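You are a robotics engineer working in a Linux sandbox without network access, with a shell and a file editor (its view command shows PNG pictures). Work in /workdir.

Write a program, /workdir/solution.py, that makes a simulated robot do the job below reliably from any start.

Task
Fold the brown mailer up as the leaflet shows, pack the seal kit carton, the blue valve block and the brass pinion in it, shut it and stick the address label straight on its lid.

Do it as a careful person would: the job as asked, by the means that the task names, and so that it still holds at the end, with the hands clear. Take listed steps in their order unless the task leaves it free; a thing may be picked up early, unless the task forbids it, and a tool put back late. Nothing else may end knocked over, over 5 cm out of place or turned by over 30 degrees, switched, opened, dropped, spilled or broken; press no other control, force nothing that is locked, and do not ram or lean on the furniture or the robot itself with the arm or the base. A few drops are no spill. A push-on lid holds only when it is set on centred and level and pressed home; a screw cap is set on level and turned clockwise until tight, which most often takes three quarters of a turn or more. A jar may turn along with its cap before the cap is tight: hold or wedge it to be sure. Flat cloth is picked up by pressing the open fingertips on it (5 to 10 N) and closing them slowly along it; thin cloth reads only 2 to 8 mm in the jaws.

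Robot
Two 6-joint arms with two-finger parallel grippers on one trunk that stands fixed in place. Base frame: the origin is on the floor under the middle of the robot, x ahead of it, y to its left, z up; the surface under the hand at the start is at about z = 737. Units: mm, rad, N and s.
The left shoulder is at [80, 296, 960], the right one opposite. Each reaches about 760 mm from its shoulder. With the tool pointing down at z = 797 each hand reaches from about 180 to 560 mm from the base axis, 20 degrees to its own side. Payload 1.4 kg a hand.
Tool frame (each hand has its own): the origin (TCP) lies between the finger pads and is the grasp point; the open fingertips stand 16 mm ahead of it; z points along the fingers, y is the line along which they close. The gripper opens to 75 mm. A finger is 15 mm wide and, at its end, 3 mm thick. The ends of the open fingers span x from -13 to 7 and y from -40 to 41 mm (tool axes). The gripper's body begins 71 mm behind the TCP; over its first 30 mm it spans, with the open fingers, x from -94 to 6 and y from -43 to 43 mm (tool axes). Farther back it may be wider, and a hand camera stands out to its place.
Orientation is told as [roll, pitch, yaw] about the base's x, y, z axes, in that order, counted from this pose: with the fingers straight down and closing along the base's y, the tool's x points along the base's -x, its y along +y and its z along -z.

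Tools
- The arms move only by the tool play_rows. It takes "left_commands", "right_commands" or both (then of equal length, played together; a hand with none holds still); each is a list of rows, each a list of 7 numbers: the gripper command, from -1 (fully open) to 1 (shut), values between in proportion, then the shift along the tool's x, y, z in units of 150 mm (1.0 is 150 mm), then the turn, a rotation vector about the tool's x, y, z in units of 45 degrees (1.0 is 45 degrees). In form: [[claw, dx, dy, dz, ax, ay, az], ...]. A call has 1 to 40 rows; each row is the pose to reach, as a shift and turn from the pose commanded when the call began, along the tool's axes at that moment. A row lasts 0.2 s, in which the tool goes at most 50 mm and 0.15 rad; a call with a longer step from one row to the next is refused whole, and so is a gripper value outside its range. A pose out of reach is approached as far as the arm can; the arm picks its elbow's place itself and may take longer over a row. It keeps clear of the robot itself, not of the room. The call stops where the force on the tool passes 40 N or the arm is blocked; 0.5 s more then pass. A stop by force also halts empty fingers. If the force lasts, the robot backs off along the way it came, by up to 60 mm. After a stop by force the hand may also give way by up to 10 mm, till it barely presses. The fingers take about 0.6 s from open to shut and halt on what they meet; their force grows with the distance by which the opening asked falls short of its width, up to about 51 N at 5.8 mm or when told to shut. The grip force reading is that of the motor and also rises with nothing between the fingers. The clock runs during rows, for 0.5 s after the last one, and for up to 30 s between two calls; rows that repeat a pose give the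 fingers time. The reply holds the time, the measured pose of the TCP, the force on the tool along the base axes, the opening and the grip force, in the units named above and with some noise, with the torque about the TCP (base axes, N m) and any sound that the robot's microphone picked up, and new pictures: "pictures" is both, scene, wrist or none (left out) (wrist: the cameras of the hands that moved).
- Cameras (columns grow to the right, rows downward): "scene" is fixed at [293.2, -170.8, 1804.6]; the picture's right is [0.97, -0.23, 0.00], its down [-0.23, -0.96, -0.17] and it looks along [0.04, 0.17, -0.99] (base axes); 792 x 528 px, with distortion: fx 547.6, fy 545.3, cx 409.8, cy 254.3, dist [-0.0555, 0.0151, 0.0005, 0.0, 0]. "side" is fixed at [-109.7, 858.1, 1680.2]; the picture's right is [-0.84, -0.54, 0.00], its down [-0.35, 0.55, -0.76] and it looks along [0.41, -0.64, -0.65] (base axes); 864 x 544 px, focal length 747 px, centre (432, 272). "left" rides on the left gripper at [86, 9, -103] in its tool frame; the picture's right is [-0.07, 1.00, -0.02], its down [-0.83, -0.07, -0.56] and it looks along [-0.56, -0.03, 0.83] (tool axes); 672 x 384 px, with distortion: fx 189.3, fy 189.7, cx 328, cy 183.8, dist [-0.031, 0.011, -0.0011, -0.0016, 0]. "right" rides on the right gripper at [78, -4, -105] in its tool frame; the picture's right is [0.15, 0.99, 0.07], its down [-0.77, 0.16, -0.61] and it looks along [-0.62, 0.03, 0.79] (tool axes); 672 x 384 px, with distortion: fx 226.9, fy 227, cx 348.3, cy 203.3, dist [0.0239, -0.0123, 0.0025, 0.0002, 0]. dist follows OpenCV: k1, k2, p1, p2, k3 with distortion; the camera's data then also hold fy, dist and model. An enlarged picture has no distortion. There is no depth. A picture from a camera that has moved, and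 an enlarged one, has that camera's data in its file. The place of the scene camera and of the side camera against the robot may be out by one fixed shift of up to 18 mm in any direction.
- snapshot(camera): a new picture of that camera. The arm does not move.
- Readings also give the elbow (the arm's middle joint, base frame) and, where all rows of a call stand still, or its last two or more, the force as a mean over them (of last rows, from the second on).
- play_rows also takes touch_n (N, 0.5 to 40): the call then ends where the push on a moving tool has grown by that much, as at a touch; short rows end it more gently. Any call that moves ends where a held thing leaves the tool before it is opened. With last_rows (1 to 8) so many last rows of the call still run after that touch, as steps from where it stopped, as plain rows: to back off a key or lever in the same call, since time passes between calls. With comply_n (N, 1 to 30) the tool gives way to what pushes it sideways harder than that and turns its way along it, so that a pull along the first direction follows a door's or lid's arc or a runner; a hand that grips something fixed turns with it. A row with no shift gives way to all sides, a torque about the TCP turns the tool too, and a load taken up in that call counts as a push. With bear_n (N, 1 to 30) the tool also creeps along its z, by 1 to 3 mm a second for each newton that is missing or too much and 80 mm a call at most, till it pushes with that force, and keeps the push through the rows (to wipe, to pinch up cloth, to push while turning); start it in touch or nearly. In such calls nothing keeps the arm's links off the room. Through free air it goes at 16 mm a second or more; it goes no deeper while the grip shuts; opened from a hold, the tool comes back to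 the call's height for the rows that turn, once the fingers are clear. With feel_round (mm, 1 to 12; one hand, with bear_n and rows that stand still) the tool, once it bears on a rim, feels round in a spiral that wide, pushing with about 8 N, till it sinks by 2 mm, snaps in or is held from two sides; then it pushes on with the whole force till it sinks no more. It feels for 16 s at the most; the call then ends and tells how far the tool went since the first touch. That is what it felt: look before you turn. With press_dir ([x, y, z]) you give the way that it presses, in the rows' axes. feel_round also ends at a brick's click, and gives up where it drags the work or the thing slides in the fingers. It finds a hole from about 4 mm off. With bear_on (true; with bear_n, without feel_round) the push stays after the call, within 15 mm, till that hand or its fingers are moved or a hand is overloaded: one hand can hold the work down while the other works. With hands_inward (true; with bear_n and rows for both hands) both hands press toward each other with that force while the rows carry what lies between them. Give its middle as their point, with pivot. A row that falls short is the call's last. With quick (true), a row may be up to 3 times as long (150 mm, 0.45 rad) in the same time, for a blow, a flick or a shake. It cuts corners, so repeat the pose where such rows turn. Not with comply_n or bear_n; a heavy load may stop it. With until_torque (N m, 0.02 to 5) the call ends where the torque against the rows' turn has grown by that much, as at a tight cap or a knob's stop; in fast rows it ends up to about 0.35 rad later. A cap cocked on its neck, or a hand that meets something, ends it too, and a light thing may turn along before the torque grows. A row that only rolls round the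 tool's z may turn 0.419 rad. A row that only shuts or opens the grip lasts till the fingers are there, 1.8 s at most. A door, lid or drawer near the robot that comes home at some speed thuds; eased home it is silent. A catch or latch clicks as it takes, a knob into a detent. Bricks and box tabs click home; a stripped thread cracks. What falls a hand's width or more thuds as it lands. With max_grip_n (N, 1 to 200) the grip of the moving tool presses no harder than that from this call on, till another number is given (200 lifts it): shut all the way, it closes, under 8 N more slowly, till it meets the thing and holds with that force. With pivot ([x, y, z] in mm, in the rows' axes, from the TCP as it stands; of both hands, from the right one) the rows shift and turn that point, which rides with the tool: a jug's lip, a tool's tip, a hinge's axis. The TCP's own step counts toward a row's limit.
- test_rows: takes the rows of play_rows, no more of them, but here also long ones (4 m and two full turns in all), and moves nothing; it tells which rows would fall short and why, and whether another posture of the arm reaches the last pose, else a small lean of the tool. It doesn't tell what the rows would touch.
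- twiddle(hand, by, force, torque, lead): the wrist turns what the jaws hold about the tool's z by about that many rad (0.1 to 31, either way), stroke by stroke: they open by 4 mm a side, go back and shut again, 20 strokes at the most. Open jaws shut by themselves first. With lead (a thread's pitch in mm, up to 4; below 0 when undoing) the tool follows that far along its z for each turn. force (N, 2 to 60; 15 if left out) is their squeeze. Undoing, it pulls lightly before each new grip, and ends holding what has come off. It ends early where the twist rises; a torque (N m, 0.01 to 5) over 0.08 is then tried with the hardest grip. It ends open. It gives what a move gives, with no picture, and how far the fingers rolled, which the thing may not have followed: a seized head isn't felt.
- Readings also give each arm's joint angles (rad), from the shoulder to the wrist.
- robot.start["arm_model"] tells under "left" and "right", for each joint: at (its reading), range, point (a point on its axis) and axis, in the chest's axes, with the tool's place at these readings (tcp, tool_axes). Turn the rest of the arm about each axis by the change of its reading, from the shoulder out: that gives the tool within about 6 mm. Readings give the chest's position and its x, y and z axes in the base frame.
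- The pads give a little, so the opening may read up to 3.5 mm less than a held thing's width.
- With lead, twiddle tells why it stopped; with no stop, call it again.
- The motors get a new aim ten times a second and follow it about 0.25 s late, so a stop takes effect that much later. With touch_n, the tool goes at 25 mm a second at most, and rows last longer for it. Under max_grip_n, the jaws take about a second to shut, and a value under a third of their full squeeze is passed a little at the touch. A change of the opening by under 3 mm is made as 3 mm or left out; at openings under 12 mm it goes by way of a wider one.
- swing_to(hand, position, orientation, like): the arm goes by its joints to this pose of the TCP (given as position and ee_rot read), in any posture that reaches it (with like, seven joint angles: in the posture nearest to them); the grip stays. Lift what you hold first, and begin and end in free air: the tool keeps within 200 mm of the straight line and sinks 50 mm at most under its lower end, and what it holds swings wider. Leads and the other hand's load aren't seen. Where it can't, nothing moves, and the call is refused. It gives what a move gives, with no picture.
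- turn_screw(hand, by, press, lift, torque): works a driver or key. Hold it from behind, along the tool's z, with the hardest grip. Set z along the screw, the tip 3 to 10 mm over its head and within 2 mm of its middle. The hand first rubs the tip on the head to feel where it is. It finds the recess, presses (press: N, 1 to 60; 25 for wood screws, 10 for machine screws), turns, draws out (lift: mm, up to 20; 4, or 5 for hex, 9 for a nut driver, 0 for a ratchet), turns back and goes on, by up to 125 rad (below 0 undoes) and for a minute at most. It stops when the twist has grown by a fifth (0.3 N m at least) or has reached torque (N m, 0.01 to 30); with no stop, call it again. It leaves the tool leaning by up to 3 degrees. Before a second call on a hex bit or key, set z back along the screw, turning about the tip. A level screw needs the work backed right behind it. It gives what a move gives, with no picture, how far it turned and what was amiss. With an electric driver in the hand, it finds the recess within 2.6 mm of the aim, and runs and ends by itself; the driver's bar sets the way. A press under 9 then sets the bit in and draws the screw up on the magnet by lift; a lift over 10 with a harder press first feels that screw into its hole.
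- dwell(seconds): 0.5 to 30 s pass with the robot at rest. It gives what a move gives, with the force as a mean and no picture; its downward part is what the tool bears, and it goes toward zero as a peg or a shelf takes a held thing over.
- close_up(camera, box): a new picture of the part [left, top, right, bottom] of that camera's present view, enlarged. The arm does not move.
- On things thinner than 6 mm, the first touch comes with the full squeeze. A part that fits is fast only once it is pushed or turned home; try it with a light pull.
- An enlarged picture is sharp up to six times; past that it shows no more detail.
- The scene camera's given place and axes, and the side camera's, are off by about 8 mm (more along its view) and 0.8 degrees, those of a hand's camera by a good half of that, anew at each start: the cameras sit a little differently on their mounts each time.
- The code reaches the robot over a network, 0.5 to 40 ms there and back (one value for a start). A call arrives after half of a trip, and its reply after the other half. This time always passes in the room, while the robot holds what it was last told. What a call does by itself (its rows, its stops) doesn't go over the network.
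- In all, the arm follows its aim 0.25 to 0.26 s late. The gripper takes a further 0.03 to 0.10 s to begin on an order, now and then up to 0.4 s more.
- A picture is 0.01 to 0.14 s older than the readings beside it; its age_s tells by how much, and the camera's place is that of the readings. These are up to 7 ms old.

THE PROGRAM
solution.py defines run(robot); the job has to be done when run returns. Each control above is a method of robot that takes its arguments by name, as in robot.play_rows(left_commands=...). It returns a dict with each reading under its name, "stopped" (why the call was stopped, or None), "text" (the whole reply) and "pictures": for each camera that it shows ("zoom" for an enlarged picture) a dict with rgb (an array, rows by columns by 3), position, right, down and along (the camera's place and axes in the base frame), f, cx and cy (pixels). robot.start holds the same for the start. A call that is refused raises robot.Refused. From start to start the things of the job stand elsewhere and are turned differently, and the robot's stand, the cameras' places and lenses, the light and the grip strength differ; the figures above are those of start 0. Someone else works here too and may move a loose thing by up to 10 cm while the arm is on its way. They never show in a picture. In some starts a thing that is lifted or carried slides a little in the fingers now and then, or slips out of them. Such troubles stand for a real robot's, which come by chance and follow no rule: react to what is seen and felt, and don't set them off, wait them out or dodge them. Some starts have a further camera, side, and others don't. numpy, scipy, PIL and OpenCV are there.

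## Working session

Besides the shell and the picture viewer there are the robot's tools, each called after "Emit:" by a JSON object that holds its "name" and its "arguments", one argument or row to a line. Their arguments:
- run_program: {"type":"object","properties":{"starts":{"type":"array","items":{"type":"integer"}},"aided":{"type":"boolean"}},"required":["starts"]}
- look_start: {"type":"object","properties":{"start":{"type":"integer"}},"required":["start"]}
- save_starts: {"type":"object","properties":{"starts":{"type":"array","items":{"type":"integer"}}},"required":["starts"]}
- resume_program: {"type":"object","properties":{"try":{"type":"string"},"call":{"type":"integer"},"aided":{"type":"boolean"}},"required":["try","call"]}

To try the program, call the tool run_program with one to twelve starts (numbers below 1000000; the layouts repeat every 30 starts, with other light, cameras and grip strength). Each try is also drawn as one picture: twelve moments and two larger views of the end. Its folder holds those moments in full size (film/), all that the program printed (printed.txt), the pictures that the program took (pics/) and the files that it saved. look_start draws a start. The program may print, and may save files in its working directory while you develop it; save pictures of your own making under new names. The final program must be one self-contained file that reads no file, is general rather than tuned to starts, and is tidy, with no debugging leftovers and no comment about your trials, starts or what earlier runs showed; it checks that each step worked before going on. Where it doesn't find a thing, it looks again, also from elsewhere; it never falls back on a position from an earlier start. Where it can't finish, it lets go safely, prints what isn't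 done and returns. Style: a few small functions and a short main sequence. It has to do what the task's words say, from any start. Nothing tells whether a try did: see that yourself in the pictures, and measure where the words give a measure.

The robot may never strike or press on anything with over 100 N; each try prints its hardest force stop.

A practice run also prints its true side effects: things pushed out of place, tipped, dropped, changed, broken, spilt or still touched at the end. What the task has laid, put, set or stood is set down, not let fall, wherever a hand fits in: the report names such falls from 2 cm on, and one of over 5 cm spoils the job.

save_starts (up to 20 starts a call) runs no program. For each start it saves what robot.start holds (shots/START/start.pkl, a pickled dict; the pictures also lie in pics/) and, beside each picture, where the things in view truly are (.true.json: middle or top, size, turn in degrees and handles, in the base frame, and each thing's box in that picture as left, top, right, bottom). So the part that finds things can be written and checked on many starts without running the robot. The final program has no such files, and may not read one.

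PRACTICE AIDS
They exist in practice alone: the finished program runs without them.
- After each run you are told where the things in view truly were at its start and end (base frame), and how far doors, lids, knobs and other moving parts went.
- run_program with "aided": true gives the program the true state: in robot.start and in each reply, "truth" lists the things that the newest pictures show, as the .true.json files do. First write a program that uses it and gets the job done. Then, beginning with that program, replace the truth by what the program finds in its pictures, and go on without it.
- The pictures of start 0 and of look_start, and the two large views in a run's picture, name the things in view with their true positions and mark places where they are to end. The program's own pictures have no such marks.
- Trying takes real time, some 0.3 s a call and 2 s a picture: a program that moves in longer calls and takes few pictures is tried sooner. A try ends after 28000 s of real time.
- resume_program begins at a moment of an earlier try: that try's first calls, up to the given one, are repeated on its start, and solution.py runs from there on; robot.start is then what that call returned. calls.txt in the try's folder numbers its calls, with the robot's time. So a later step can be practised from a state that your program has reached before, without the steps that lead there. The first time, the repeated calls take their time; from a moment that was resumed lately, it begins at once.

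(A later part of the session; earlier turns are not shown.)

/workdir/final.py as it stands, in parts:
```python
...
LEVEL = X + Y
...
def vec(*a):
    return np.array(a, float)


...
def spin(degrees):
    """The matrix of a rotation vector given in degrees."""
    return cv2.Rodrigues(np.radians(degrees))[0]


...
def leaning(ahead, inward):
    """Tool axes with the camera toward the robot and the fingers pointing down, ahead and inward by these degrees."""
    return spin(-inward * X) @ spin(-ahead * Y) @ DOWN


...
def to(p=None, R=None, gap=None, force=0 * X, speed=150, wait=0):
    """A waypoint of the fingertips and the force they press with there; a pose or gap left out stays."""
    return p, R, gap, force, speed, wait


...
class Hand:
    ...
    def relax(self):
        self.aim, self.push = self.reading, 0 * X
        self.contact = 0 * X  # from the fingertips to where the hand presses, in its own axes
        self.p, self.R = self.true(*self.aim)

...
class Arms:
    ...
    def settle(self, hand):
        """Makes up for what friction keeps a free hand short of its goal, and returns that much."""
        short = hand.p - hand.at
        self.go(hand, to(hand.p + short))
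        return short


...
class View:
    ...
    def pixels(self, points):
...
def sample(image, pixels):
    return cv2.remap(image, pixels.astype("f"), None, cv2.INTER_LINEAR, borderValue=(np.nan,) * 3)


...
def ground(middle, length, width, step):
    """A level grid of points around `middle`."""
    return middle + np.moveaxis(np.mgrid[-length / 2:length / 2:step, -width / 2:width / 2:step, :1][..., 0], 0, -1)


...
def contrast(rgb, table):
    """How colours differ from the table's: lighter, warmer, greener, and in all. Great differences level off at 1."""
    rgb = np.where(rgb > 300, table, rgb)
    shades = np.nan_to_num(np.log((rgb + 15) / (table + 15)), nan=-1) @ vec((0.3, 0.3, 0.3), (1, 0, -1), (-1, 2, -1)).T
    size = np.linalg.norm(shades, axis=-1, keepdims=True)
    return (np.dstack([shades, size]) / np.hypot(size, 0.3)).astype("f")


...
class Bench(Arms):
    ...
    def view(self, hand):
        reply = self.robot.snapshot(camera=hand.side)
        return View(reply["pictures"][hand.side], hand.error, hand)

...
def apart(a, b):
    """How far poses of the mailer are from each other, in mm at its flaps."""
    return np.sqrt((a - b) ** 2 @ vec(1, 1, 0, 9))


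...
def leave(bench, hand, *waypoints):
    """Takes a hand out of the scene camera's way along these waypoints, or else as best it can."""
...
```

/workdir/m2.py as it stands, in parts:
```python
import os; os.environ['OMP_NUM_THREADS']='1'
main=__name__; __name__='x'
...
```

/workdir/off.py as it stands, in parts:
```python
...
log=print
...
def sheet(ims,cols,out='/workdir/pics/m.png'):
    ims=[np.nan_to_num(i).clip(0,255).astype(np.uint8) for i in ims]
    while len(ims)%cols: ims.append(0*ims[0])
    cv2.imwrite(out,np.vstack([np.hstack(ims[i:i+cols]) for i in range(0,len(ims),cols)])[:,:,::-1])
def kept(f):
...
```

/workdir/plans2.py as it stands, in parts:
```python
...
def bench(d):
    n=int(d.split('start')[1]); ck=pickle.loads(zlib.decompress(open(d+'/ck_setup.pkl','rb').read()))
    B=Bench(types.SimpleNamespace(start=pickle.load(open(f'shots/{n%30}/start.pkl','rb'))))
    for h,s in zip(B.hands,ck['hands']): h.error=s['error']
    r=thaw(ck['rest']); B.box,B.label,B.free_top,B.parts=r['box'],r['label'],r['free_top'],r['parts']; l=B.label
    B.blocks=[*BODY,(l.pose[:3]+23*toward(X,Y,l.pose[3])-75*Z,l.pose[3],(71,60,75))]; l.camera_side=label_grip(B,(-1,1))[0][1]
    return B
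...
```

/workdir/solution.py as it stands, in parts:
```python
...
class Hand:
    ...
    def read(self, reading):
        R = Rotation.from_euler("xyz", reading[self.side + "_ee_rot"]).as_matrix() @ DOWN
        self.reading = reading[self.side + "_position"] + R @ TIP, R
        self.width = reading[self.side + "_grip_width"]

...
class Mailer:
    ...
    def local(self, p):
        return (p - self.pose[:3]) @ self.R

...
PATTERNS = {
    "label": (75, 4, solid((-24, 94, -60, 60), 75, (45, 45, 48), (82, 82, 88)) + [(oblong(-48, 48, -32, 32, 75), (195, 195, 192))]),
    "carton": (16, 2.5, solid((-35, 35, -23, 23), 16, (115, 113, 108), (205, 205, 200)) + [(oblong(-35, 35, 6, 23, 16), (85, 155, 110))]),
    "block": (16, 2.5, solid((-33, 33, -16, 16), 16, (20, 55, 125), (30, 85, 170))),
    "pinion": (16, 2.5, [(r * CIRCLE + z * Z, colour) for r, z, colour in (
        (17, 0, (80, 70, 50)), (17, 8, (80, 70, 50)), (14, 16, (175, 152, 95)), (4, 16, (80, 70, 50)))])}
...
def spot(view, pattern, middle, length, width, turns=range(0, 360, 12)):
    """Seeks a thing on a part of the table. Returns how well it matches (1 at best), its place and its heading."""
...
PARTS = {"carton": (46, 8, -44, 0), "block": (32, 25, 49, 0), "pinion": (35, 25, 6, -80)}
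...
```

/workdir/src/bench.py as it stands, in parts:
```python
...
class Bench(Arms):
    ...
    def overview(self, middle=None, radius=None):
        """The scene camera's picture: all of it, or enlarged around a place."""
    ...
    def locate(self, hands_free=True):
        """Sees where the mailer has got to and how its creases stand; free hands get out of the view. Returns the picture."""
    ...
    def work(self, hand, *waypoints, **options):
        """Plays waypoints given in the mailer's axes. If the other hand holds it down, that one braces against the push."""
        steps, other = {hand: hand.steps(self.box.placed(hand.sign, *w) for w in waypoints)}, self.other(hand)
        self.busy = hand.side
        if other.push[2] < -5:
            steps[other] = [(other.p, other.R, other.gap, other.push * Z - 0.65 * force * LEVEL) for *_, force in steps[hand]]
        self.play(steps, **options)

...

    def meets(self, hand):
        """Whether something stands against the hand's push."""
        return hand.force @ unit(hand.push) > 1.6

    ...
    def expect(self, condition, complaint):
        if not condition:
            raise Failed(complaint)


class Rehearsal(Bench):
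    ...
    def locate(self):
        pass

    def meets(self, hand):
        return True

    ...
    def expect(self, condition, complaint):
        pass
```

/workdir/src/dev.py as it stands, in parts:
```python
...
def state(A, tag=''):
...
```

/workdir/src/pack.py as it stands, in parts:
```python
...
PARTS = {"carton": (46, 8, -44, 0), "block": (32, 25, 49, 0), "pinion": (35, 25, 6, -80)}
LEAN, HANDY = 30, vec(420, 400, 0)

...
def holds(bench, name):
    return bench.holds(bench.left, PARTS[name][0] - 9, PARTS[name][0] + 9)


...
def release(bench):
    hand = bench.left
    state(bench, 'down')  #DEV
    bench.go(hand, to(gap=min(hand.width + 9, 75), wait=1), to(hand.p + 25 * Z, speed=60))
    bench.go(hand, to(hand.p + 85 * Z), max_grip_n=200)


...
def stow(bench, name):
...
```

```bash
cd /workdir && grep -A22 "== block" runs/129_start356/log.txt | cut -c1-200; cat > exp/peek.py <<'E'
import numpy as np
def run(robot):
    r = robot.start
    print({k: np.round(r[k], 2).tolist() for k in ('t', 'left_position', 'left_ee_rot', 'left_grip_width', 'left_finger_force', 'left_ft_force')}, r['stopped'], r['text'][:160].replace('\n', '|'))
    T = {}
    for c in 'left', 'side', 'scene':
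        T.update({t['name']: t for t in robot.snapshot(camera=c).get('truth', [])})
    for n in 'brown mailer', 'blue valve block':
        print(n, {k: T[n][k] for k in ('centre', 'yaw', 'tilt', 'size')})
E
cp exp/peek.py solution.py
```

```text
== block call 457
  loc k35 0.90 [383.  -0.   1.] err [-0.1  0.4  0.2] F=90 B=90 L=0
  block 0.59 n-1 [500. 362.] 8 err [0.9 2.8] 0
[grip] 788 l=(125,360,5 e -3,-1,-4 w33 F0.8,-0.1,-1.8 N3)
  loc k37 0.96 [383.  -0.   1.] err [-0.3  0.4  0.3] F=90 B=90 L=1
[down] 797 l=(1,49,5 e 1,-0,-3 w33 F1.7,-0.3,-2.8 N5) block=-3,48,10,-180,0
  loc k38 0.95 [383.   0.   1.] err [-0.1 -0.4  0.2] F=90 B=90 L=0
  stray 0
[block done] 803 l=(-38,228,159 e -2,1,1 w43 F-1.1,0.2,1.7 N5)
== pinion call 474
```

Emit:
{"name": "resume_program", "arguments": {
  "try": "runs/128_start356",
  "call": 412,
  "aided": true
}}

```text
start 356: the program ran to its end; ended at 722 s after 3 calls; force stops 0; side effects: sp valve is still touched; picture: runs/130_start356/film.png
truly, at the start (base frame, mm): brown mailer middle [433.0, -78.0, 737.0], turned -120.0 degrees; seal kit carton middle [518.0, 272.0, 743.0], turned -140.0 degrees; brown mailer inside top [436.0, -80.0, 738.0], turned -120.0 degrees; blue valve block middle [701.0, 46.0, 743.0], turned -153.0 degrees; brass pinion middle [405.0, 202.0, 744.0], turned -98.0 degrees; address label middle [463.0, -495.0, 810.0], turned -114.0 degrees; brown mailer right outer wall middle [361.0, -204.0, 737.0], turned to -0.0 degrees (shut 90.0, open 0.0); brown mailer right wall top middle [341.0, -238.0, 737.0], turned to 0.0 degrees (shut 90.0, open 0.0); brown mailer right inner wall middle [321.0, -272.0, 737.0], turned to 0.0 degrees (shut 90.0, open 0.0); brown mailer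 right front ear middle [277.0, -144.0, 737.0], turned to -0.0 degrees (shut 90.0, open 0.0); brown mailer right back ear middle [454.0, -246.0, 737.0], turned to 0.0 degrees (shut 90.0, open 0.0); brown mailer left front ear middle [412.0, 90.0, 737.0], turned to -0.0 degrees (shut 90.0, open 0.0); brown mailer front wall middle [344.0, -27.0, 737.0], turned to 0.0 degrees (shut 90.0, open 0.0); brown mailer back wall middle [522.0, -129.0, 737.0], turned to -0.0 degrees (shut 90.0, open 0.0); brown mailer right lid wing middle [549.0, -288.0, 737.0], turned to 0.0 degrees (shut 90.0, open 0.0); brown mailer left outer wall middle [505.0, 48.0, 737.0], turned to 0.0 degrees (shut 90.0, open 0.0)
truly, at the end (base frame, mm): brown mailer middle [420.0, 4.0, 737.0], turned -90.0 degrees; seal kit carton middle [422.0, -41.0, 746.0], turned -179.0 degrees; brown mailer inside top [424.0, 4.0, 738.0], turned -90.0 degrees; blue valve block middle [417.0, 256.0, 756.0], turned -180.0 degrees; brass pinion middle [418.0, 407.0, 744.0], turned -84.0 degrees; address label middle [463.0, -495.0, 810.0], turned -114.0 degrees; brown mailer left outer wall middle [419.0, 113.0, 774.0], turned to 89.7 degrees (shut 90.0, open 0.0); brown mailer left front ear middle [383.0, 109.0, 772.0], turned to 89.6 degrees (shut 90.0, open 0.0); brown mailer left inner wall middle [419.0, 106.0, 775.0], turned to 98.3 degrees (shut 90.0, open 0.0); brown mailer left wall top middle [419.0, 109.0, 810.0], turned to 81.0 degrees (shut 90.0, open 0.0); brown mailer left lid wing middle [486.0, 129.0, 876.0], turned to 0.5 degrees (shut 90.0, open 0.0); brown mailer front wall middle [353.0, 4.0, 773.0], turned to 89.3 degrees (shut 90.0, open 0.0); brown mailer back wall middle [487.0, 5.0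, 774.0], turned to 89.8 degrees (shut 90.0, open 0.0); brown mailer lid middle [487.0, 5.0, 875.0], turned to 0.4 degrees (shut 90.0, open 0.0); brown mailer tuck flap middle [486.0, 5.0, 973.0], turned to 0.0 degrees (shut 90.0, open 0.0); brown mailer right inner wall middle [421.0, -97.0, 775.0], turned to 97.0 degrees (shut 90.0, open 0.0)
truly, parts that move: brown mailer right outer wall turns from 90 (shut) to 0 (open) degrees: -0 at the start, -5.9 to 90.3 on the way, 89.7 at the end; brown mailer right wall top turns from 90 (shut) to 0 (open) degrees: 0 at the start, -1.2 to 99.7 on the way, 82.4 at the end; brown mailer right inner wall turns from 90 (shut) to 0 (open) degrees: 0 at the start, -0.7 to 108.9 on the way, 97 at the end; brown mailer right front ear turns from 90 (shut) to 0 (open) degrees: -0 at the start, -33.3 to 159 on the way, 89.6 at the end; brown mailer right back ear turns from 90 (shut) to 0 (open) degrees: 0 at the start, 0 to 155.6 on the way, 89.6 at the end; brown mailer left front ear turns from 90 (shut) to 0 (open) degrees: -0 at the start, -33.1 to 161.5 on the way, 89.6 at the end; brown mailer front wall turns from 90 (shut) to 0 (open) degrees: 0 at the start, 0 to 148.5 on the way, 89.3 at the end; brown mailer back wall turns from 90 (shut) to 0 (open) degrees: -0 at the start, -0 to 89.9 on the way, 89.8 at the end
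{'t': 721.9, 'left_position': [404.5, 255.1, 776.8], 'left_ee_rot': [0.05, -0.52, -0.03], 'left_grip_width': 33.4, 'left_finger_force': 21.9, 'left_ft_force': [4.1, -0.6, -2.0]} None t: 721.9|left_position: [404.5, 255.1, 776.8]|left_ee_rot: [0.049, -0.52, -0.026]|left_ft_force: [4.1, -0.6, -2.0]|left_torque: [-0.04, 0.1, 0.05]|left_grip_wid
brown mailer {'centre': [420.0, 4.0, 737.0], 'yaw': -90.0, 'tilt': 0, 'size': [216.0, 133.0, 3.0]}
blue valve block {'centre': [417.0, 256.0, 756.0], 'yaw': -180.0, 'tilt': 21, 'size': [70.0, 34.0, 16.0]}
```

Emit:
{"name": "resume_program", "arguments": {
  "try": "runs/128_start356",
  "call": 414,
  "aided": true
}}

```text
start 356: the program ran to its end; ended at 725 s after 3 calls; force stops 0; side effects: sp box left dust is still touched; picture: runs/131_start356/film.png
truly, at the start (base frame, mm): brown mailer middle [433.0, -78.0, 737.0], turned -120.0 degrees; seal kit carton middle [518.0, 272.0, 743.0], turned -140.0 degrees; brown mailer inside top [436.0, -80.0, 738.0], turned -120.0 degrees; blue valve block middle [701.0, 46.0, 743.0], turned -153.0 degrees; brass pinion middle [405.0, 202.0, 744.0], turned -98.0 degrees; address label middle [463.0, -495.0, 810.0], turned -114.0 degrees; brown mailer right outer wall middle [361.0, -204.0, 737.0], turned to -0.0 degrees (shut 90.0, open 0.0); brown mailer right wall top middle [341.0, -238.0, 737.0], turned to 0.0 degrees (shut 90.0, open 0.0); brown mailer right inner wall middle [321.0, -272.0, 737.0], turned to 0.0 degrees (shut 90.0, open 0.0); brown mailer right front ear middle [277.0, -144.0, 737.0], turned to -0.0 degrees (shut 90.0, open 0.0); brown mailer right back ear middle [454.0, -246.0, 737.0], turned to 0.0 degrees (shut 90.0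, open 0.0); brown mailer left front ear middle [412.0, 90.0, 737.0], turned to -0.0 degrees (shut 90.0, open 0.0); brown mailer front wall middle [344.0, -27.0, 737.0], turned to 0.0 degrees (shut 90.0, open 0.0); brown mailer back wall middle [522.0, -129.0, 737.0], turned to -0.0 degrees (shut 90.0, open 0.0); brown mailer right lid wing middle [549.0, -288.0, 737.0], turned to 0.0 degrees (shut 90.0, open 0.0); brown mailer left outer wall middle [505.0, 48.0, 737.0], turned to 0.0 degrees (shut 90.0, open 0.0)
truly, at the end (base frame, mm): brown mailer middle [438.0, -8.0, 748.0], turned -103.0 degrees; seal kit carton middle [432.0, -52.0, 757.0], turned 168.0 degrees; brown mailer inside top [442.0, -9.0, 749.0], turned -103.0 degrees; blue valve block middle [440.0, 377.0, 743.0], turned -152.0 degrees; brass pinion middle [419.0, 408.0, 744.0], turned -79.0 degrees; address label middle [463.0, -495.0, 810.0], turned -114.0 degrees; brown mailer left wall top middle [473.0, 92.0, 821.0], turned to 81.0 degrees (shut 90.0, open 0.0); brown mailer left outer wall middle [468.0, 97.0, 784.0], turned to 89.7 degrees (shut 90.0, open 0.0); brown mailer left lid wing middle [557.0, 93.0, 873.0], turned to -3.0 degrees (shut 90.0, open 0.0); brown mailer left inner wall middle [467.0, 90.0, 786.0], turned to 98.3 degrees (shut 90.0, open 0.0); brown mailer left front ear middle [432.0, 101.0, 789.0], turned to 89.6 degrees (shut 90.0, open 0.0); brown mailer back wall middle [508.0, -24.0, 773.0], turned to 89.6 degrees (shut 90.0, open 0.0); brown mailer lid middle [528.0, -28.0, 872.0], turned to -2.2 degrees (shut 90.0, open 0.0); brown mailer front wall middle [380.0, 5.0, 795.0], turned to 89.4 degrees (shut 90.0, open 0.0); brown mailer tuck flap middle [549.0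, -33.0, 968.0], turned to 0.0 degrees (shut 90.0, open 0.0); brown mailer right wall top middle [427.0, -113.0, 821.0], turned to 82.4 degrees (shut 90.0, open 0.0)
truly, parts that move: brown mailer right outer wall turns from 90 (shut) to 0 (open) degrees: -0 at the start, -0 to -0 on the way, -0 at the end; brown mailer right wall top turns from 90 (shut) to 0 (open) degrees: 0 at the start, 0 to 82.4 on the way, 82.4 at the end; brown mailer right inner wall turns from 90 (shut) to 0 (open) degrees: 0 at the start, 0 to 97 on the way, 97 at the end; brown mailer right front ear turns from 90 (shut) to 0 (open) degrees: -0 at the start, -0 to -0 on the way, -0 at the end; brown mailer right back ear turns from 90 (shut) to 0 (open) degrees: 0 at the start, 0 to 0 on the way, 0 at the end; brown mailer left front ear turns from 90 (shut) to 0 (open) degrees: -0 at the start, -0 to 89.6 on the way, 89.6 at the end; brown mailer front wall turns from 90 (shut) to 0 (open) degrees: 0 at the start, 0 to 89.4 on the way, 89.4 at the end; brown mailer back wall turns from 90 (shut) to 0 (open) degrees: -0 at the start, -0 to 89.8 on the way, 89.6 at the end
{'t': 724.8, 'left_position': [535.6, 136.6, 806.2], 'left_ee_rot': [-0.02, -0.6, 0.44], 'left_grip_width': 0.0, 'left_finger_force': 27.1, 'left_ft_force': [-0.1, -0.2, 4.6]} None t: 724.8|left_position: [535.6, 136.6, 806.2]|left_ee_rot: [-0.024, -0.604, 0.442]|left_ft_force: [-0.1, -0.2, 4.6]|left_torque: [-0.17, 0.05, 0.0]|left_grip_wi
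brown mailer {'centre': [438.0, -8.0, 748.0], 'yaw': -103.0, 'tilt': 10, 'size': [216.0, 133.0, 3.0]}
blue valve block {'centre': [440.0, 377.0, 743.0], 'yaw': -152.0, 'tilt': 0, 'size': [70.0, 34.0, 16.0]}
```

```bash
cd /workdir && cp old/solution_128_final.py solution.py
cat > m8.py <<'E'
import os; os.environ['OMP_NUM_THREADS']='1'
exec(open('off.py').read()); cv2.setNumThreads(1)
def one(run):
    L=open(run+'/log.txt').read(); out=[]
    for i,stage in enumerate(('carton','block','pinion','shut')):
        m=re.search(r'== %s call \d+\n\s+loc k(\d+)'%stage,L)
        if not m: return []
        d=kept(f'{run}/k{int(m[1]):02d}.pkl'); box=d['box']
        for j,n in enumerate(PARTS):
            if i in (j,j+1):
                s,p,h=spot(d['views'][0],PATTERNS[n],box(0,0,2),70,140); out.append((n,i>j,round(float(s),2),run[5:].replace('_start',':'),box.local(p)[:2].round().astype(int).tolist()))
    return out
from multiprocessing import Pool
runs=[os.path.dirname(f) for f in sorted(glob.glob('runs/1[012]*/ck_shut.pkl')) if glob.glob(os.path.dirname(f)+'/k30.pkl')]
R=sum(Pool(2).map(one,runs),[]); print(len(runs))
for n in PARTS:
    print(n,'inside, lowest',sorted(r[2:] for r in R if r[0]==n and r[1])[:5]); print('   absent, highest',sorted(r[2:] for r in R if r[0]==n and not r[1])[-4:])
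E
time timeout 550 python3 m8.py
```

```text
36
carton inside, lowest [(0.01, '107:218', [7, 65]), (0.25, '102:240', [10, 25]), (0.26, '102:242', [5, 26]), (0.26, '107:242', [5, 40]), (0.27, '124:380', [4, 27])]
   absent, highest [(0.35, '124:367', [7, -34]), (0.35, '124:391', [4, 5]), (0.36, '102:251', [16, -28]), (0.36, '124:380', [2, 13])]
block inside, lowest [(0.11, '107:218', [5, 44]), (0.27, '124:386', [1, 49]), (0.28, '124:380', [-2, 49]), (0.35, '102:241', [1, 48]), (0.37, '107:226', [-4, 48])]
   absent, highest [(0.1, '107:226', [-5, -44]), (0.12, '107:249', [-4, -39]), (0.13, '102:243', [7, -49]), (0.17, '107:255', [2, -37])]
pinion inside, lowest [(-0.58, '124:368', [31, -87]), (-0.53, '102:245', [-53, -5]), (-0.46, '107:260', [46, -88]), (-0.46, '124:391', [55, 76]), (-0.45, '124:383', [36, 2])]
   absent, highest [(-0.02, '107:226', [39, 74]), (-0.01, '107:253', [36, 5]), (-0.01, '124:376', [31, 8]), (0.0, '124:367', [32, 9])]
real	1m44.375s
user	3m4.412s
sys	0m0.327s
```

```bash
cd /workdir && cat > m9.py <<'E'
import os; os.environ['OMP_NUM_THREADS']='1'
exec(open('off.py').read())
runs=[os.path.dirname(f) for f in sorted(glob.glob('runs/1[012]*/ck_shut.pkl')) if glob.glob(os.path.dirname(f)+'/k30.pkl')]
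def filled(view,box,limit):
    rgb=sample(view.rgb,view.pixels(box(ground(16*Z,90,170,1))))
    return ndimage.binary_opening(contrast(rgb,np.median(rgb,axis=(0,1)))[...,3]>limit,iterations=1).sum()
D={}
for run in runs:
    L=open(run+'/log.txt').read(); D[run]=[]
    for stage in 'carton','block','pinion','shut':
        m=re.search(r'== %s call \d+\n\s+loc k(\d+)'%stage,L); d=kept(f'{run}/k{int(m[1]):02d}.pkl'); D[run].append((d['views'][0],d['box']))
for limit in .6,.7,.8:
    A=np.array([[filled(*x,limit) for x in D[r]] for r in runs]); print(limit,'empty',np.sort(A[:,0])[[0,18,-3,-2,-1]])
    for j,n in enumerate(PARTS): print('  ',n,np.sort(A[:,j+1]-A[:,j])[[0,1,2,3,18,-1]])
ims=[np.vstack([sample(v.rgb,v.pixels(b(ground(16*Z,90,170,1.2)))) for v,b in D[r][::3]]) for r in runs]
sheet(ims,9)
E
time python3 m9.py
```

```text
Traceback (most recent call last):
  File "/workdir/m9.py", line 11, in <module>
    m=re.search(r'== %s call \d+\n\s+loc k(\d+)'%stage,L); d=kept(f'{run}/k{int(m[1]):02d}.pkl'); D[run].append((d['views'][0],d['box']))
                                                                                ~^^^
TypeError: 'NoneType' object is not subscriptable

real	0m0.820s
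user	0m0.593s
sys	0m0.222s
```

View /workdir/pics/m.png

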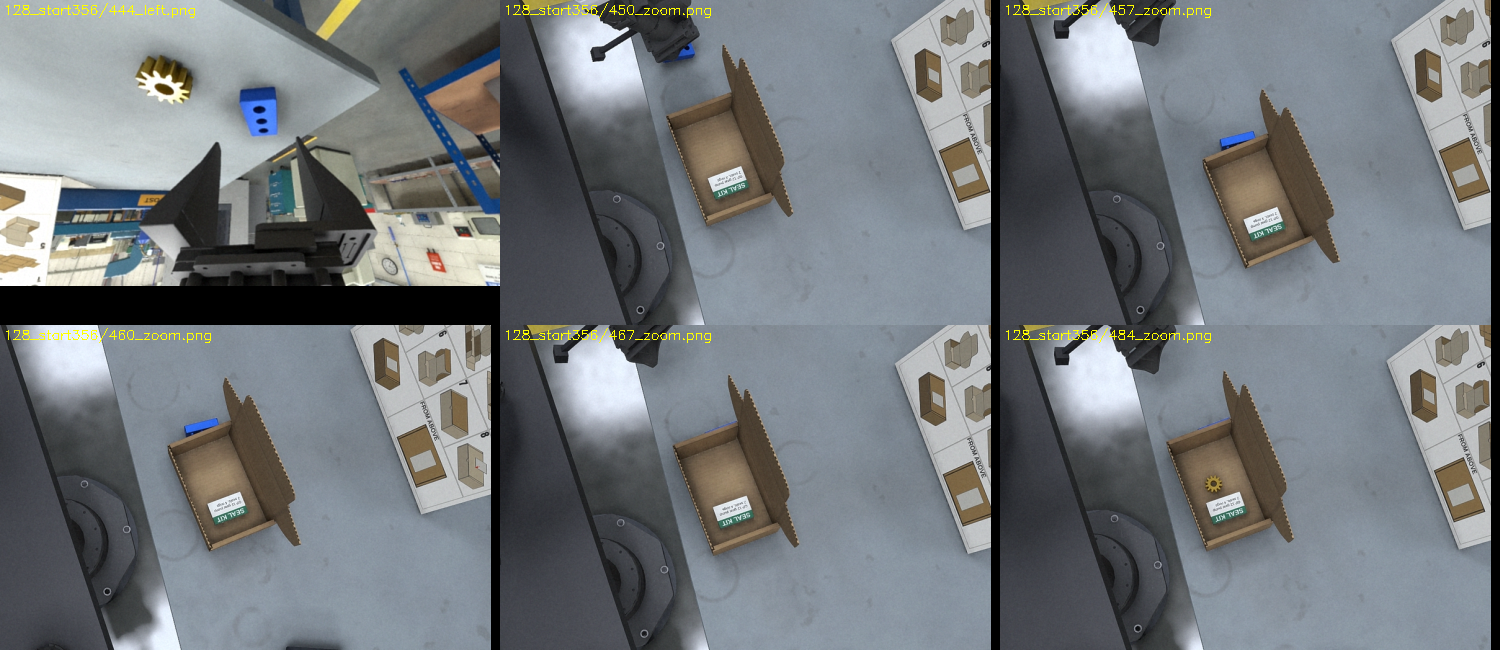

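```bash
cd /workdir && sed -i "s|^D={}|runs=[r for r in runs if all(re.search(r'== %s call \\\\d+\\\\n\\\\s+loc k(\\\\d+)'%s,open(r+'/log.txt').read()) for s in ('carton','block','pinion','shut'))]; D={}; print(len(runs))|" m9.py && python3 m9.py
```

```text
35
0.6 empty [   0  265  531  567 3198]
   carton [2201 3160 3166 3579 4431 5927]
   block [1751 1864 1948 2012 2655 9919]
   pinion [-5755 -4652 -3686 -3609   667  2223]
0.7 empty [   0   19  168  340 2842]
   carton [2141 3061 3094 3153 3764 4697]
   block [1624 1626 1741 1818 2294 4031]
   pinion [-847 -538 -143  -52  961 1322]
0.8 empty [   0    0   13   17 1169]
   carton [1978 2814 2833 2891 3253 3875]
   block [1793 1856 1917 1938 2254 2655]
   pinion [ 514  618  648  676  885 1513]
```

View /workdir/pics/m.png

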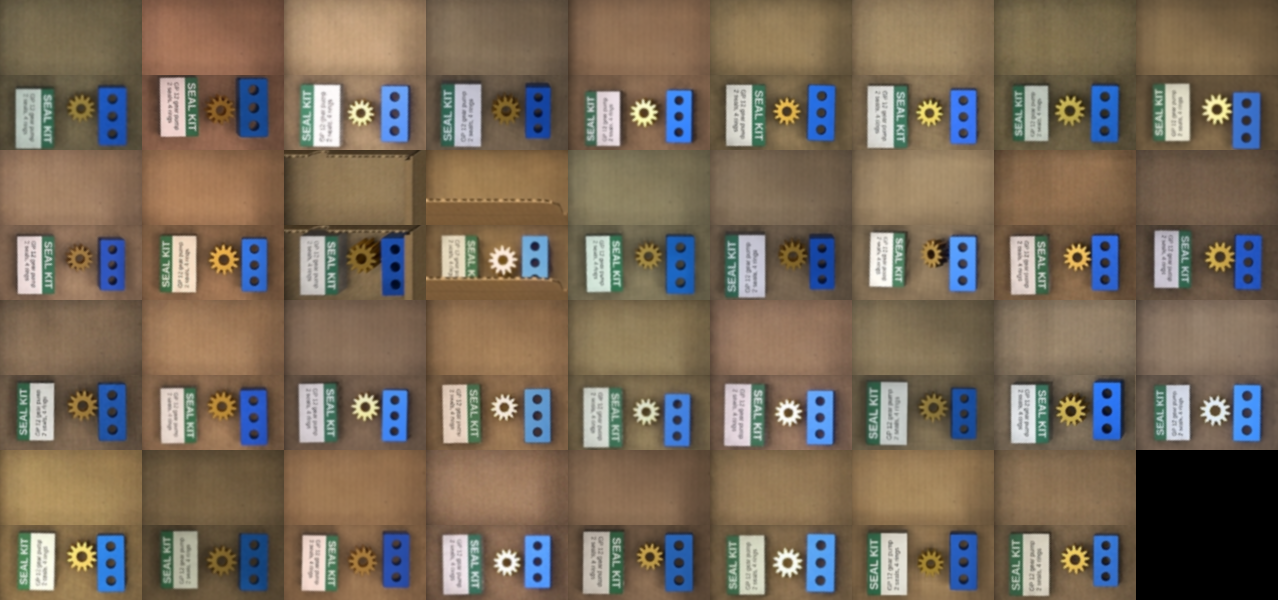

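```bash
cd /workdir && sed -n '/^def fetch/,$p' src/pack.py; sed -n '/^def carry_out/,/^def persist/p' src/main.py; grep -n "lies_outside\|def pale\|def free_end" src/*.py; grep -h -E "^\[down\]" runs/1[012]*/log.txt | grep -o -E "(carton|block|pinion)=[-0-9,]+" | awk -F'[=,]' '{n[$1]++; if ($6>3) {t[$1]++}} END {for (k in n) print k, n[k], t[k]+0}'; grep -l "left the tool" runs/1[012]*/log.txt | wc -l
```

```text
def fetch(bench, name):
    """Picks a part up and brings it beside the box."""
    bench.park(bench.right)
    for _ in range(8):
        R, spare = packing_grip(bench, name, bench.box)
        if spare < 1:
            bench.park()
            set_aside(bench, name, upright(bench.box))
        elif pick(bench, name, R):
            bench.go(bench.left, *way_in(bench.box, name))
            if holds(bench, name):
                return
            release(bench)
        bench.parts[name] = seek(bench, name)
    raise Failed(f"the {name} could not be picked up")


def lies_outside(bench, name):
    with suppress(Failed):
        return outside(seek(bench, name)[:1], *upright(bench.box)[0]) > 0


def stow(bench, name):
    hand, (_, _, y, heading) = bench.left, PARTS[name]
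    bench.work(hand, to((0, 180, 100), spin(heading * Z) @ leaning(LEAN, 0)), to((0, y, 100)), to((0, y, 35), speed=100))
    short = bench.settle(hand) @ bench.box.R * LEVEL
    bench.work(hand, to(short + (0, y, 2), speed=50))
    arrived = holds(bench, name)
    release(bench)
    leave(bench, hand, to((0, 170, 125)))
    bench.expect(arrived or not lies_outside(bench, name), f"the {name} slipped out of the fingers")
    bench.parts.pop(name, None)
def carry_out(bench, name):
    get = STEPS[name][1]
    bench.locate()
    make_room(bench, name)
    if get:
        get(bench)
        with suppress(Failed):  # the loaded arm may hide the mailer
            bench.locate(hands_free=False)
    bench.plan[name].action(bench)
    bench.check_folds()
    del bench.plan[name]


def persist(bench, step):
src/bench.py:58:    def pale(self, field):
src/bench.py:64:    def free_end(self, hand):
src/bench.py:185:    def free_end(self, hand):
src/pack.py:185:def lies_outside(bench, name):
src/pack.py:198:    bench.expect(arrived or not lies_outside(bench, name), f"the {name} slipped out of the fingers")
pinion 109 2
block 123 0
carton 112 0
24
```

```bash
cd /workdir && cat > m10.py <<'E'
src=open('m9.py').read(); exec(src[:src.index('for limit in')])
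N={}
for run in runs:
    L=open(run+'/log.txt').read(); N[run]=[]
    for stage in 'carton','block','pinion':
        part=L[L.index('== '+stage):]; part=part[:part.index('[%s done]'%stage)]; k=int(re.findall(r'loc k(\d+)',part)[-2]); d=kept(f'{run}/k{k:02d}.pkl'); N[run].append((d['views'][0],d['box']))
for L,W in (90,170),(104,184),(116,192):
  def filled(view,box,limit):
    rgb=sample(view.rgb,view.pixels(box(ground(16*Z,L,W,1))))
    return ndimage.binary_opening(contrast(rgb,np.median(rgb,axis=(0,1)))[...,3]>limit).sum()
  for limit in .8,.85:
    A=np.array([[filled(*x,limit) for x in D[r]] for r in runs]); Bf=np.array([[filled(*x,limit) for x in N[r]] for r in runs])
    print(L,W,limit,'growth',(A[:,1:]-Bf).min(0),np.sort((A[:,1:]-Bf)[:,2])[:3],'null',np.sort(abs(A[:,:3]-Bf).ravel())[-4:])
E
python3 m10.py; python3 - <<'E'
import re
p='/workdir/src/pack.py'; s=open(p).read()
s=s[:s.index('def lies_outside')]+'''def stow(bench, name):
    """Lifts a part over the wall, with room for it to hang down should it have slid, and sets it on the box's floor."""
    hand, (_, _, y, heading), pose, filled = bench.left, PARTS[name], bench.box.pose.copy(), bench.filled()
    bench.work(hand, to((0, 180, OVER), spin(heading * Z) @ leaning(LEAN, 0)), to((0, y, OVER)), to((0, y, 35), speed=100))
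    state(bench, 'over')  #DEV
    short = bench.settle(hand) @ bench.box.R * LEVEL
    bench.work(hand, to(short + (0, y, 2), speed=50))
    held = holds(bench, name)
    release(bench)
    leave(bench, hand, to((0, 170, 125)))
    bench.locate()
    felt, seen = held and apart(pose, bench.box.pose) < 15, bench.filled() > filled + 300
    if not isinstance(bench, Rehearsal): log('stowed', felt, seen, filled, bench.filled())  #DEV
    bench.expect(felt or seen, f"the {name} has not got into the box")
    bench.parts.pop(name, None)
'''
s=s.replace('LEAN, HANDY = 30, vec(420, 400, 0)','LEAN, HANDY, OVER = 30, vec(420, 400, 0), 132'); open(p,'w').write(s)
p='/workdir/src/bench.py'; s=open(p).read()
s=s.replace('''    def pale(self, field):''','''    def filled(self):
        """How many square mm of the box's floor are covered by things."""
        view = self.overview(self.box(60, 0, 0), 340)
        rgb = sample(view.rgb, view.pixels(self.box(ground(16 * Z, 90, 170, 1))))
        return ndimage.binary_opening(contrast(rgb, np.median(rgb, axis=(0, 1)))[..., 3] > 0.8).sum()

    def pale(self, field):''')
old='''    def meets(self, hand):
        return True
'''
assert s.count(old)==1
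s=s.replace(old,'''    def filled(self):
        return 0

'''+old); open(p,'w').write(s)
E
cat > exp/slid.py <<'E'
def again(A):
    for h in A.hands: h.read(A.robot.start); h.relax()
    A.left.gap = 0
    A.locate(hands_free=False); state(A, 'start'); stow(A, 'block')
STAGES = [('block', again)]
OVER = 100
E
./mk exp/slid.py from=runs/129_start356:block | tail -n 1
```

```text
35
90 170 0.8 growth [-4461 -2518 -7329] [-7329   417   670] null [ 277 4530 7714 8005]
90 170 0.85 growth [-4165 -1786 -2064] [-2064   709   759] null [ 369 3139 3353 7215]
104 184 0.8 growth [ -6633  -1045 -10252] [-10252    353    445] null [  316  2569  9695 10288]
104 184 0.85 growth [-7577 -1141 -3571] [-3571   529   531] null [ 378 2964 4695 9357]
116 192 0.8 growth [-10359  -9846 -11285] [-11285    234    373] null [  656 11409 11592 11892]
116 192 0.85 growth [-10539  -1634  -4869] [-4869   335   379] null [  680  3826  5622 12972]Traceback (most recent call last):
  File "/workdir/./mk", line 8, in <module>
    run,st=o['from'].split(':'); b=open(f'runs/{run}/ck_{st}.pkl','rb').read(); res=(o.get('as',st),base64.b64encode(b).decode()); print('resume',run,'call',pickle.loads(zlib.decompress(b))['call'])
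                                   ~~~~^^^^^^^^^^^^^^^^^^^^^^^^^^^^^^^^
FileNotFoundError: [Errno 2] No such file or directory: 'runs/runs/129_start356/ck_block.pkl'
```

```bash
cd /workdir && ./mk exp/slid.py from=129_start356:block | tail -n 1; grep -n "^OVER\|^STAGES" solution.py | cut -c1-80
```

```text
resume 129_start356 call 457
1923:STAGES = [('survey', lambda A: persist(A, survey)), ('setup', make_plan), (
1935:STAGES = [('block', again)]
1936:OVER = 100
```

Emit:
{"name": "resume_program", "arguments": {
  "try": "runs/128_start356",
  "call": 412,
  "aided": true
}}

```text
start 356: the program ran to its end; ended at 734 s after 11 calls; force stops 0; side effects: none; picture: runs/132_start356/film.png
truly, at the start (base frame, mm): brown mailer middle [433.0, -78.0, 737.0], turned -120.0 degrees; seal kit carton middle [518.0, 272.0, 743.0], turned -140.0 degrees; brown mailer inside top [436.0, -80.0, 738.0], turned -120.0 degrees; blue valve block middle [701.0, 46.0, 743.0], turned -153.0 degrees; brass pinion middle [405.0, 202.0, 744.0], turned -98.0 degrees; address label middle [463.0, -495.0, 810.0], turned -114.0 degrees; brown mailer right outer wall middle [361.0, -204.0, 737.0], turned to -0.0 degrees (shut 90.0, open 0.0); brown mailer right wall top middle [341.0, -238.0, 737.0], turned to 0.0 degrees (shut 90.0, open 0.0); brown mailer right inner wall middle [321.0, -272.0, 737.0], turned to 0.0 degrees (shut 90.0, open 0.0); brown mailer right front ear middle [277.0, -144.0, 737.0], turned to -0.0 degrees (shut 90.0, open 0.0); brown mailer right back ear middle [454.0, -246.0, 737.0], turned to 0.0 degrees (shut 90.0, open 0.0); brown mailer left front ear middle [412.0, 90.0, 737.0], turned to -0.0 degrees (shut 90.0,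 open 0.0); brown mailer front wall middle [344.0, -27.0, 737.0], turned to 0.0 degrees (shut 90.0, open 0.0); brown mailer back wall middle [522.0, -129.0, 737.0], turned to -0.0 degrees (shut 90.0, open 0.0); brown mailer right lid wing middle [549.0, -288.0, 737.0], turned to 0.0 degrees (shut 90.0, open 0.0); brown mailer left outer wall middle [505.0, 48.0, 737.0], turned to 0.0 degrees (shut 90.0, open 0.0)
truly, at the end (base frame, mm): brown mailer middle [420.0, 4.0, 737.0], turned -90.0 degrees; seal kit carton middle [422.0, -41.0, 746.0], turned -179.0 degrees; brown mailer inside top [424.0, 4.0, 738.0], turned -90.0 degrees; blue valve block middle [434.0, 49.0, 746.0], turned 178.0 degrees; brass pinion middle [418.0, 407.0, 744.0], turned -84.0 degrees; address label middle [463.0, -495.0, 810.0], turned -114.0 degrees; brown mailer left lid wing middle [486.0, 129.0, 876.0], turned to 0.5 degrees (shut 90.0, open 0.0); brown mailer left wall top middle [419.0, 109.0, 810.0], turned to 81.0 degrees (shut 90.0, open 0.0); brown mailer left front ear middle [383.0, 109.0, 772.0], turned to 89.6 degrees (shut 90.0, open 0.0); brown mailer left outer wall middle [419.0, 113.0, 774.0], turned to 89.7 degrees (shut 90.0, open 0.0); brown mailer left inner wall middle [419.0, 106.0, 775.0], turned to 98.3 degrees (shut 90.0, open 0.0); brown mailer lid middle [487.0, 5.0, 875.0], turned to 0.4 degrees (shut 90.0, open 0.0); brown mailer tuck flap middle [486.0, 5.0, 973.0], turned to 0.0 degrees (shut 90.0, open 0.0); brown mailer front wall middle [353.0, 4.0, 773.0], turned to 89.3 degrees (shut 90.0, open 0.0); brown mailer back wall middle [487.0, 5.0, 774.0], turned to 89.8 degrees (shut 90.0, open 0.0); brown mailer right wall top middle [421.0, -101.0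, 810.0], turned to 82.4 degrees (shut 90.0, open 0.0)
truly, parts that move: brown mailer right outer wall turns from 90 (shut) to 0 (open) degrees: -0 at the start, -0 to 89.7 on the way, 89.7 at the end; brown mailer right wall top turns from 90 (shut) to 0 (open) degrees: 0 at the start, 0 to 82.4 on the way, 82.4 at the end; brown mailer right inner wall turns from 90 (shut) to 0 (open) degrees: 0 at the start, 0 to 97 on the way, 97 at the end; brown mailer right front ear turns from 90 (shut) to 0 (open) degrees: -0 at the start, -0 to 89.6 on the way, 89.6 at the end; brown mailer right back ear turns from 90 (shut) to 0 (open) degrees: 0 at the start, 0 to 0 on the way, 0 at the end; brown mailer left front ear turns from 90 (shut) to 0 (open) degrees: -0 at the start, -0 to 89.6 on the way, 89.6 at the end; brown mailer front wall turns from 90 (shut) to 0 (open) degrees: 0 at the start, 0 to 89.3 on the way, 89.3 at the end; brown mailer back wall turns from 90 (shut) to 0 (open) degrees: -0 at the start, -0 to 89.8 on the way, 89.8 at the end
```

```bash
cd /workdir && cat exp/slid.py | cut -c1-200 | head -60 && grep -n "stowed" runs/132_start356/log.txt; diff -r old/src_128 src
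```

```text
def again(A):
    for h in A.hands: h.read(A.robot.start); h.relax()
    A.left.gap = 0
    A.locate(hands_free=False); state(A, 'start'); stow(A, 'block')
STAGES = [('block', again)]
OVER = 100
7:stowed True True 3489 5780
diff -r old/src_128/bench.py src/bench.py
57a58,63
>     def filled(self):
>         """How many square mm of the box's floor are covered by things."""
>         view = self.overview(self.box(60, 0, 0), 340)
>         rgb = sample(view.rgb, view.pixels(self.box(ground(16 * Z, 90, 170, 1))))
>         return ndimage.binary_opening(contrast(rgb, np.median(rgb, axis=(0, 1)))[..., 3] > 0.8).sum()
> 
177a184,186
> 
>     def filled(self):
>         return 0
diff -r old/src_128/pack.py src/pack.py
7c7
< LEAN, HANDY = 30, vec(420, 400, 0)
---
> LEAN, HANDY, OVER = 30, vec(420, 400, 0), 132
185,189d184
< def lies_outside(bench, name):
<     with suppress(Failed):
<         return outside(seek(bench, name)[:1], *upright(bench.box)[0]) > 0
< 
< 
191,192c186,189
<     hand, (_, _, y, heading) = bench.left, PARTS[name]
<     bench.work(hand, to((0, 180, 100), spin(heading * Z) @ leaning(LEAN, 0)), to((0, y, 100)), to((0, y, 35), speed=100))
---
>     """Lifts a part over the wall, with room for it to hang down should it have slid, and sets it on the box's floor."""
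>     hand, (_, _, y, heading), pose, filled = bench.left, PARTS[name], bench.box.pose.copy(), bench.filled()
>     bench.work(hand, to((0, 180, OVER), spin(heading * Z) @ leaning(LEAN, 0)), to((0, y, OVER)), to((0, y, 35), speed=100))
>     state(bench, 'over')  #DEV
195c192
<     arrived = holds(bench, name)
---
>     held = holds(bench, name)
198c195,198
<     bench.expect(arrived or not lies_outside(bench, name), f"the {name} slipped out of the fingers")
---
>     bench.locate()
>     felt, seen = held and apart(pose, bench.box.pose) < 15, bench.filled() > filled + 300
>     if not isinstance(bench, Rehearsal): log('stowed', felt, seen, filled, bench.filled())  #DEV
>     bench.expect(felt or seen, f"the {name} has not got into the box")
```

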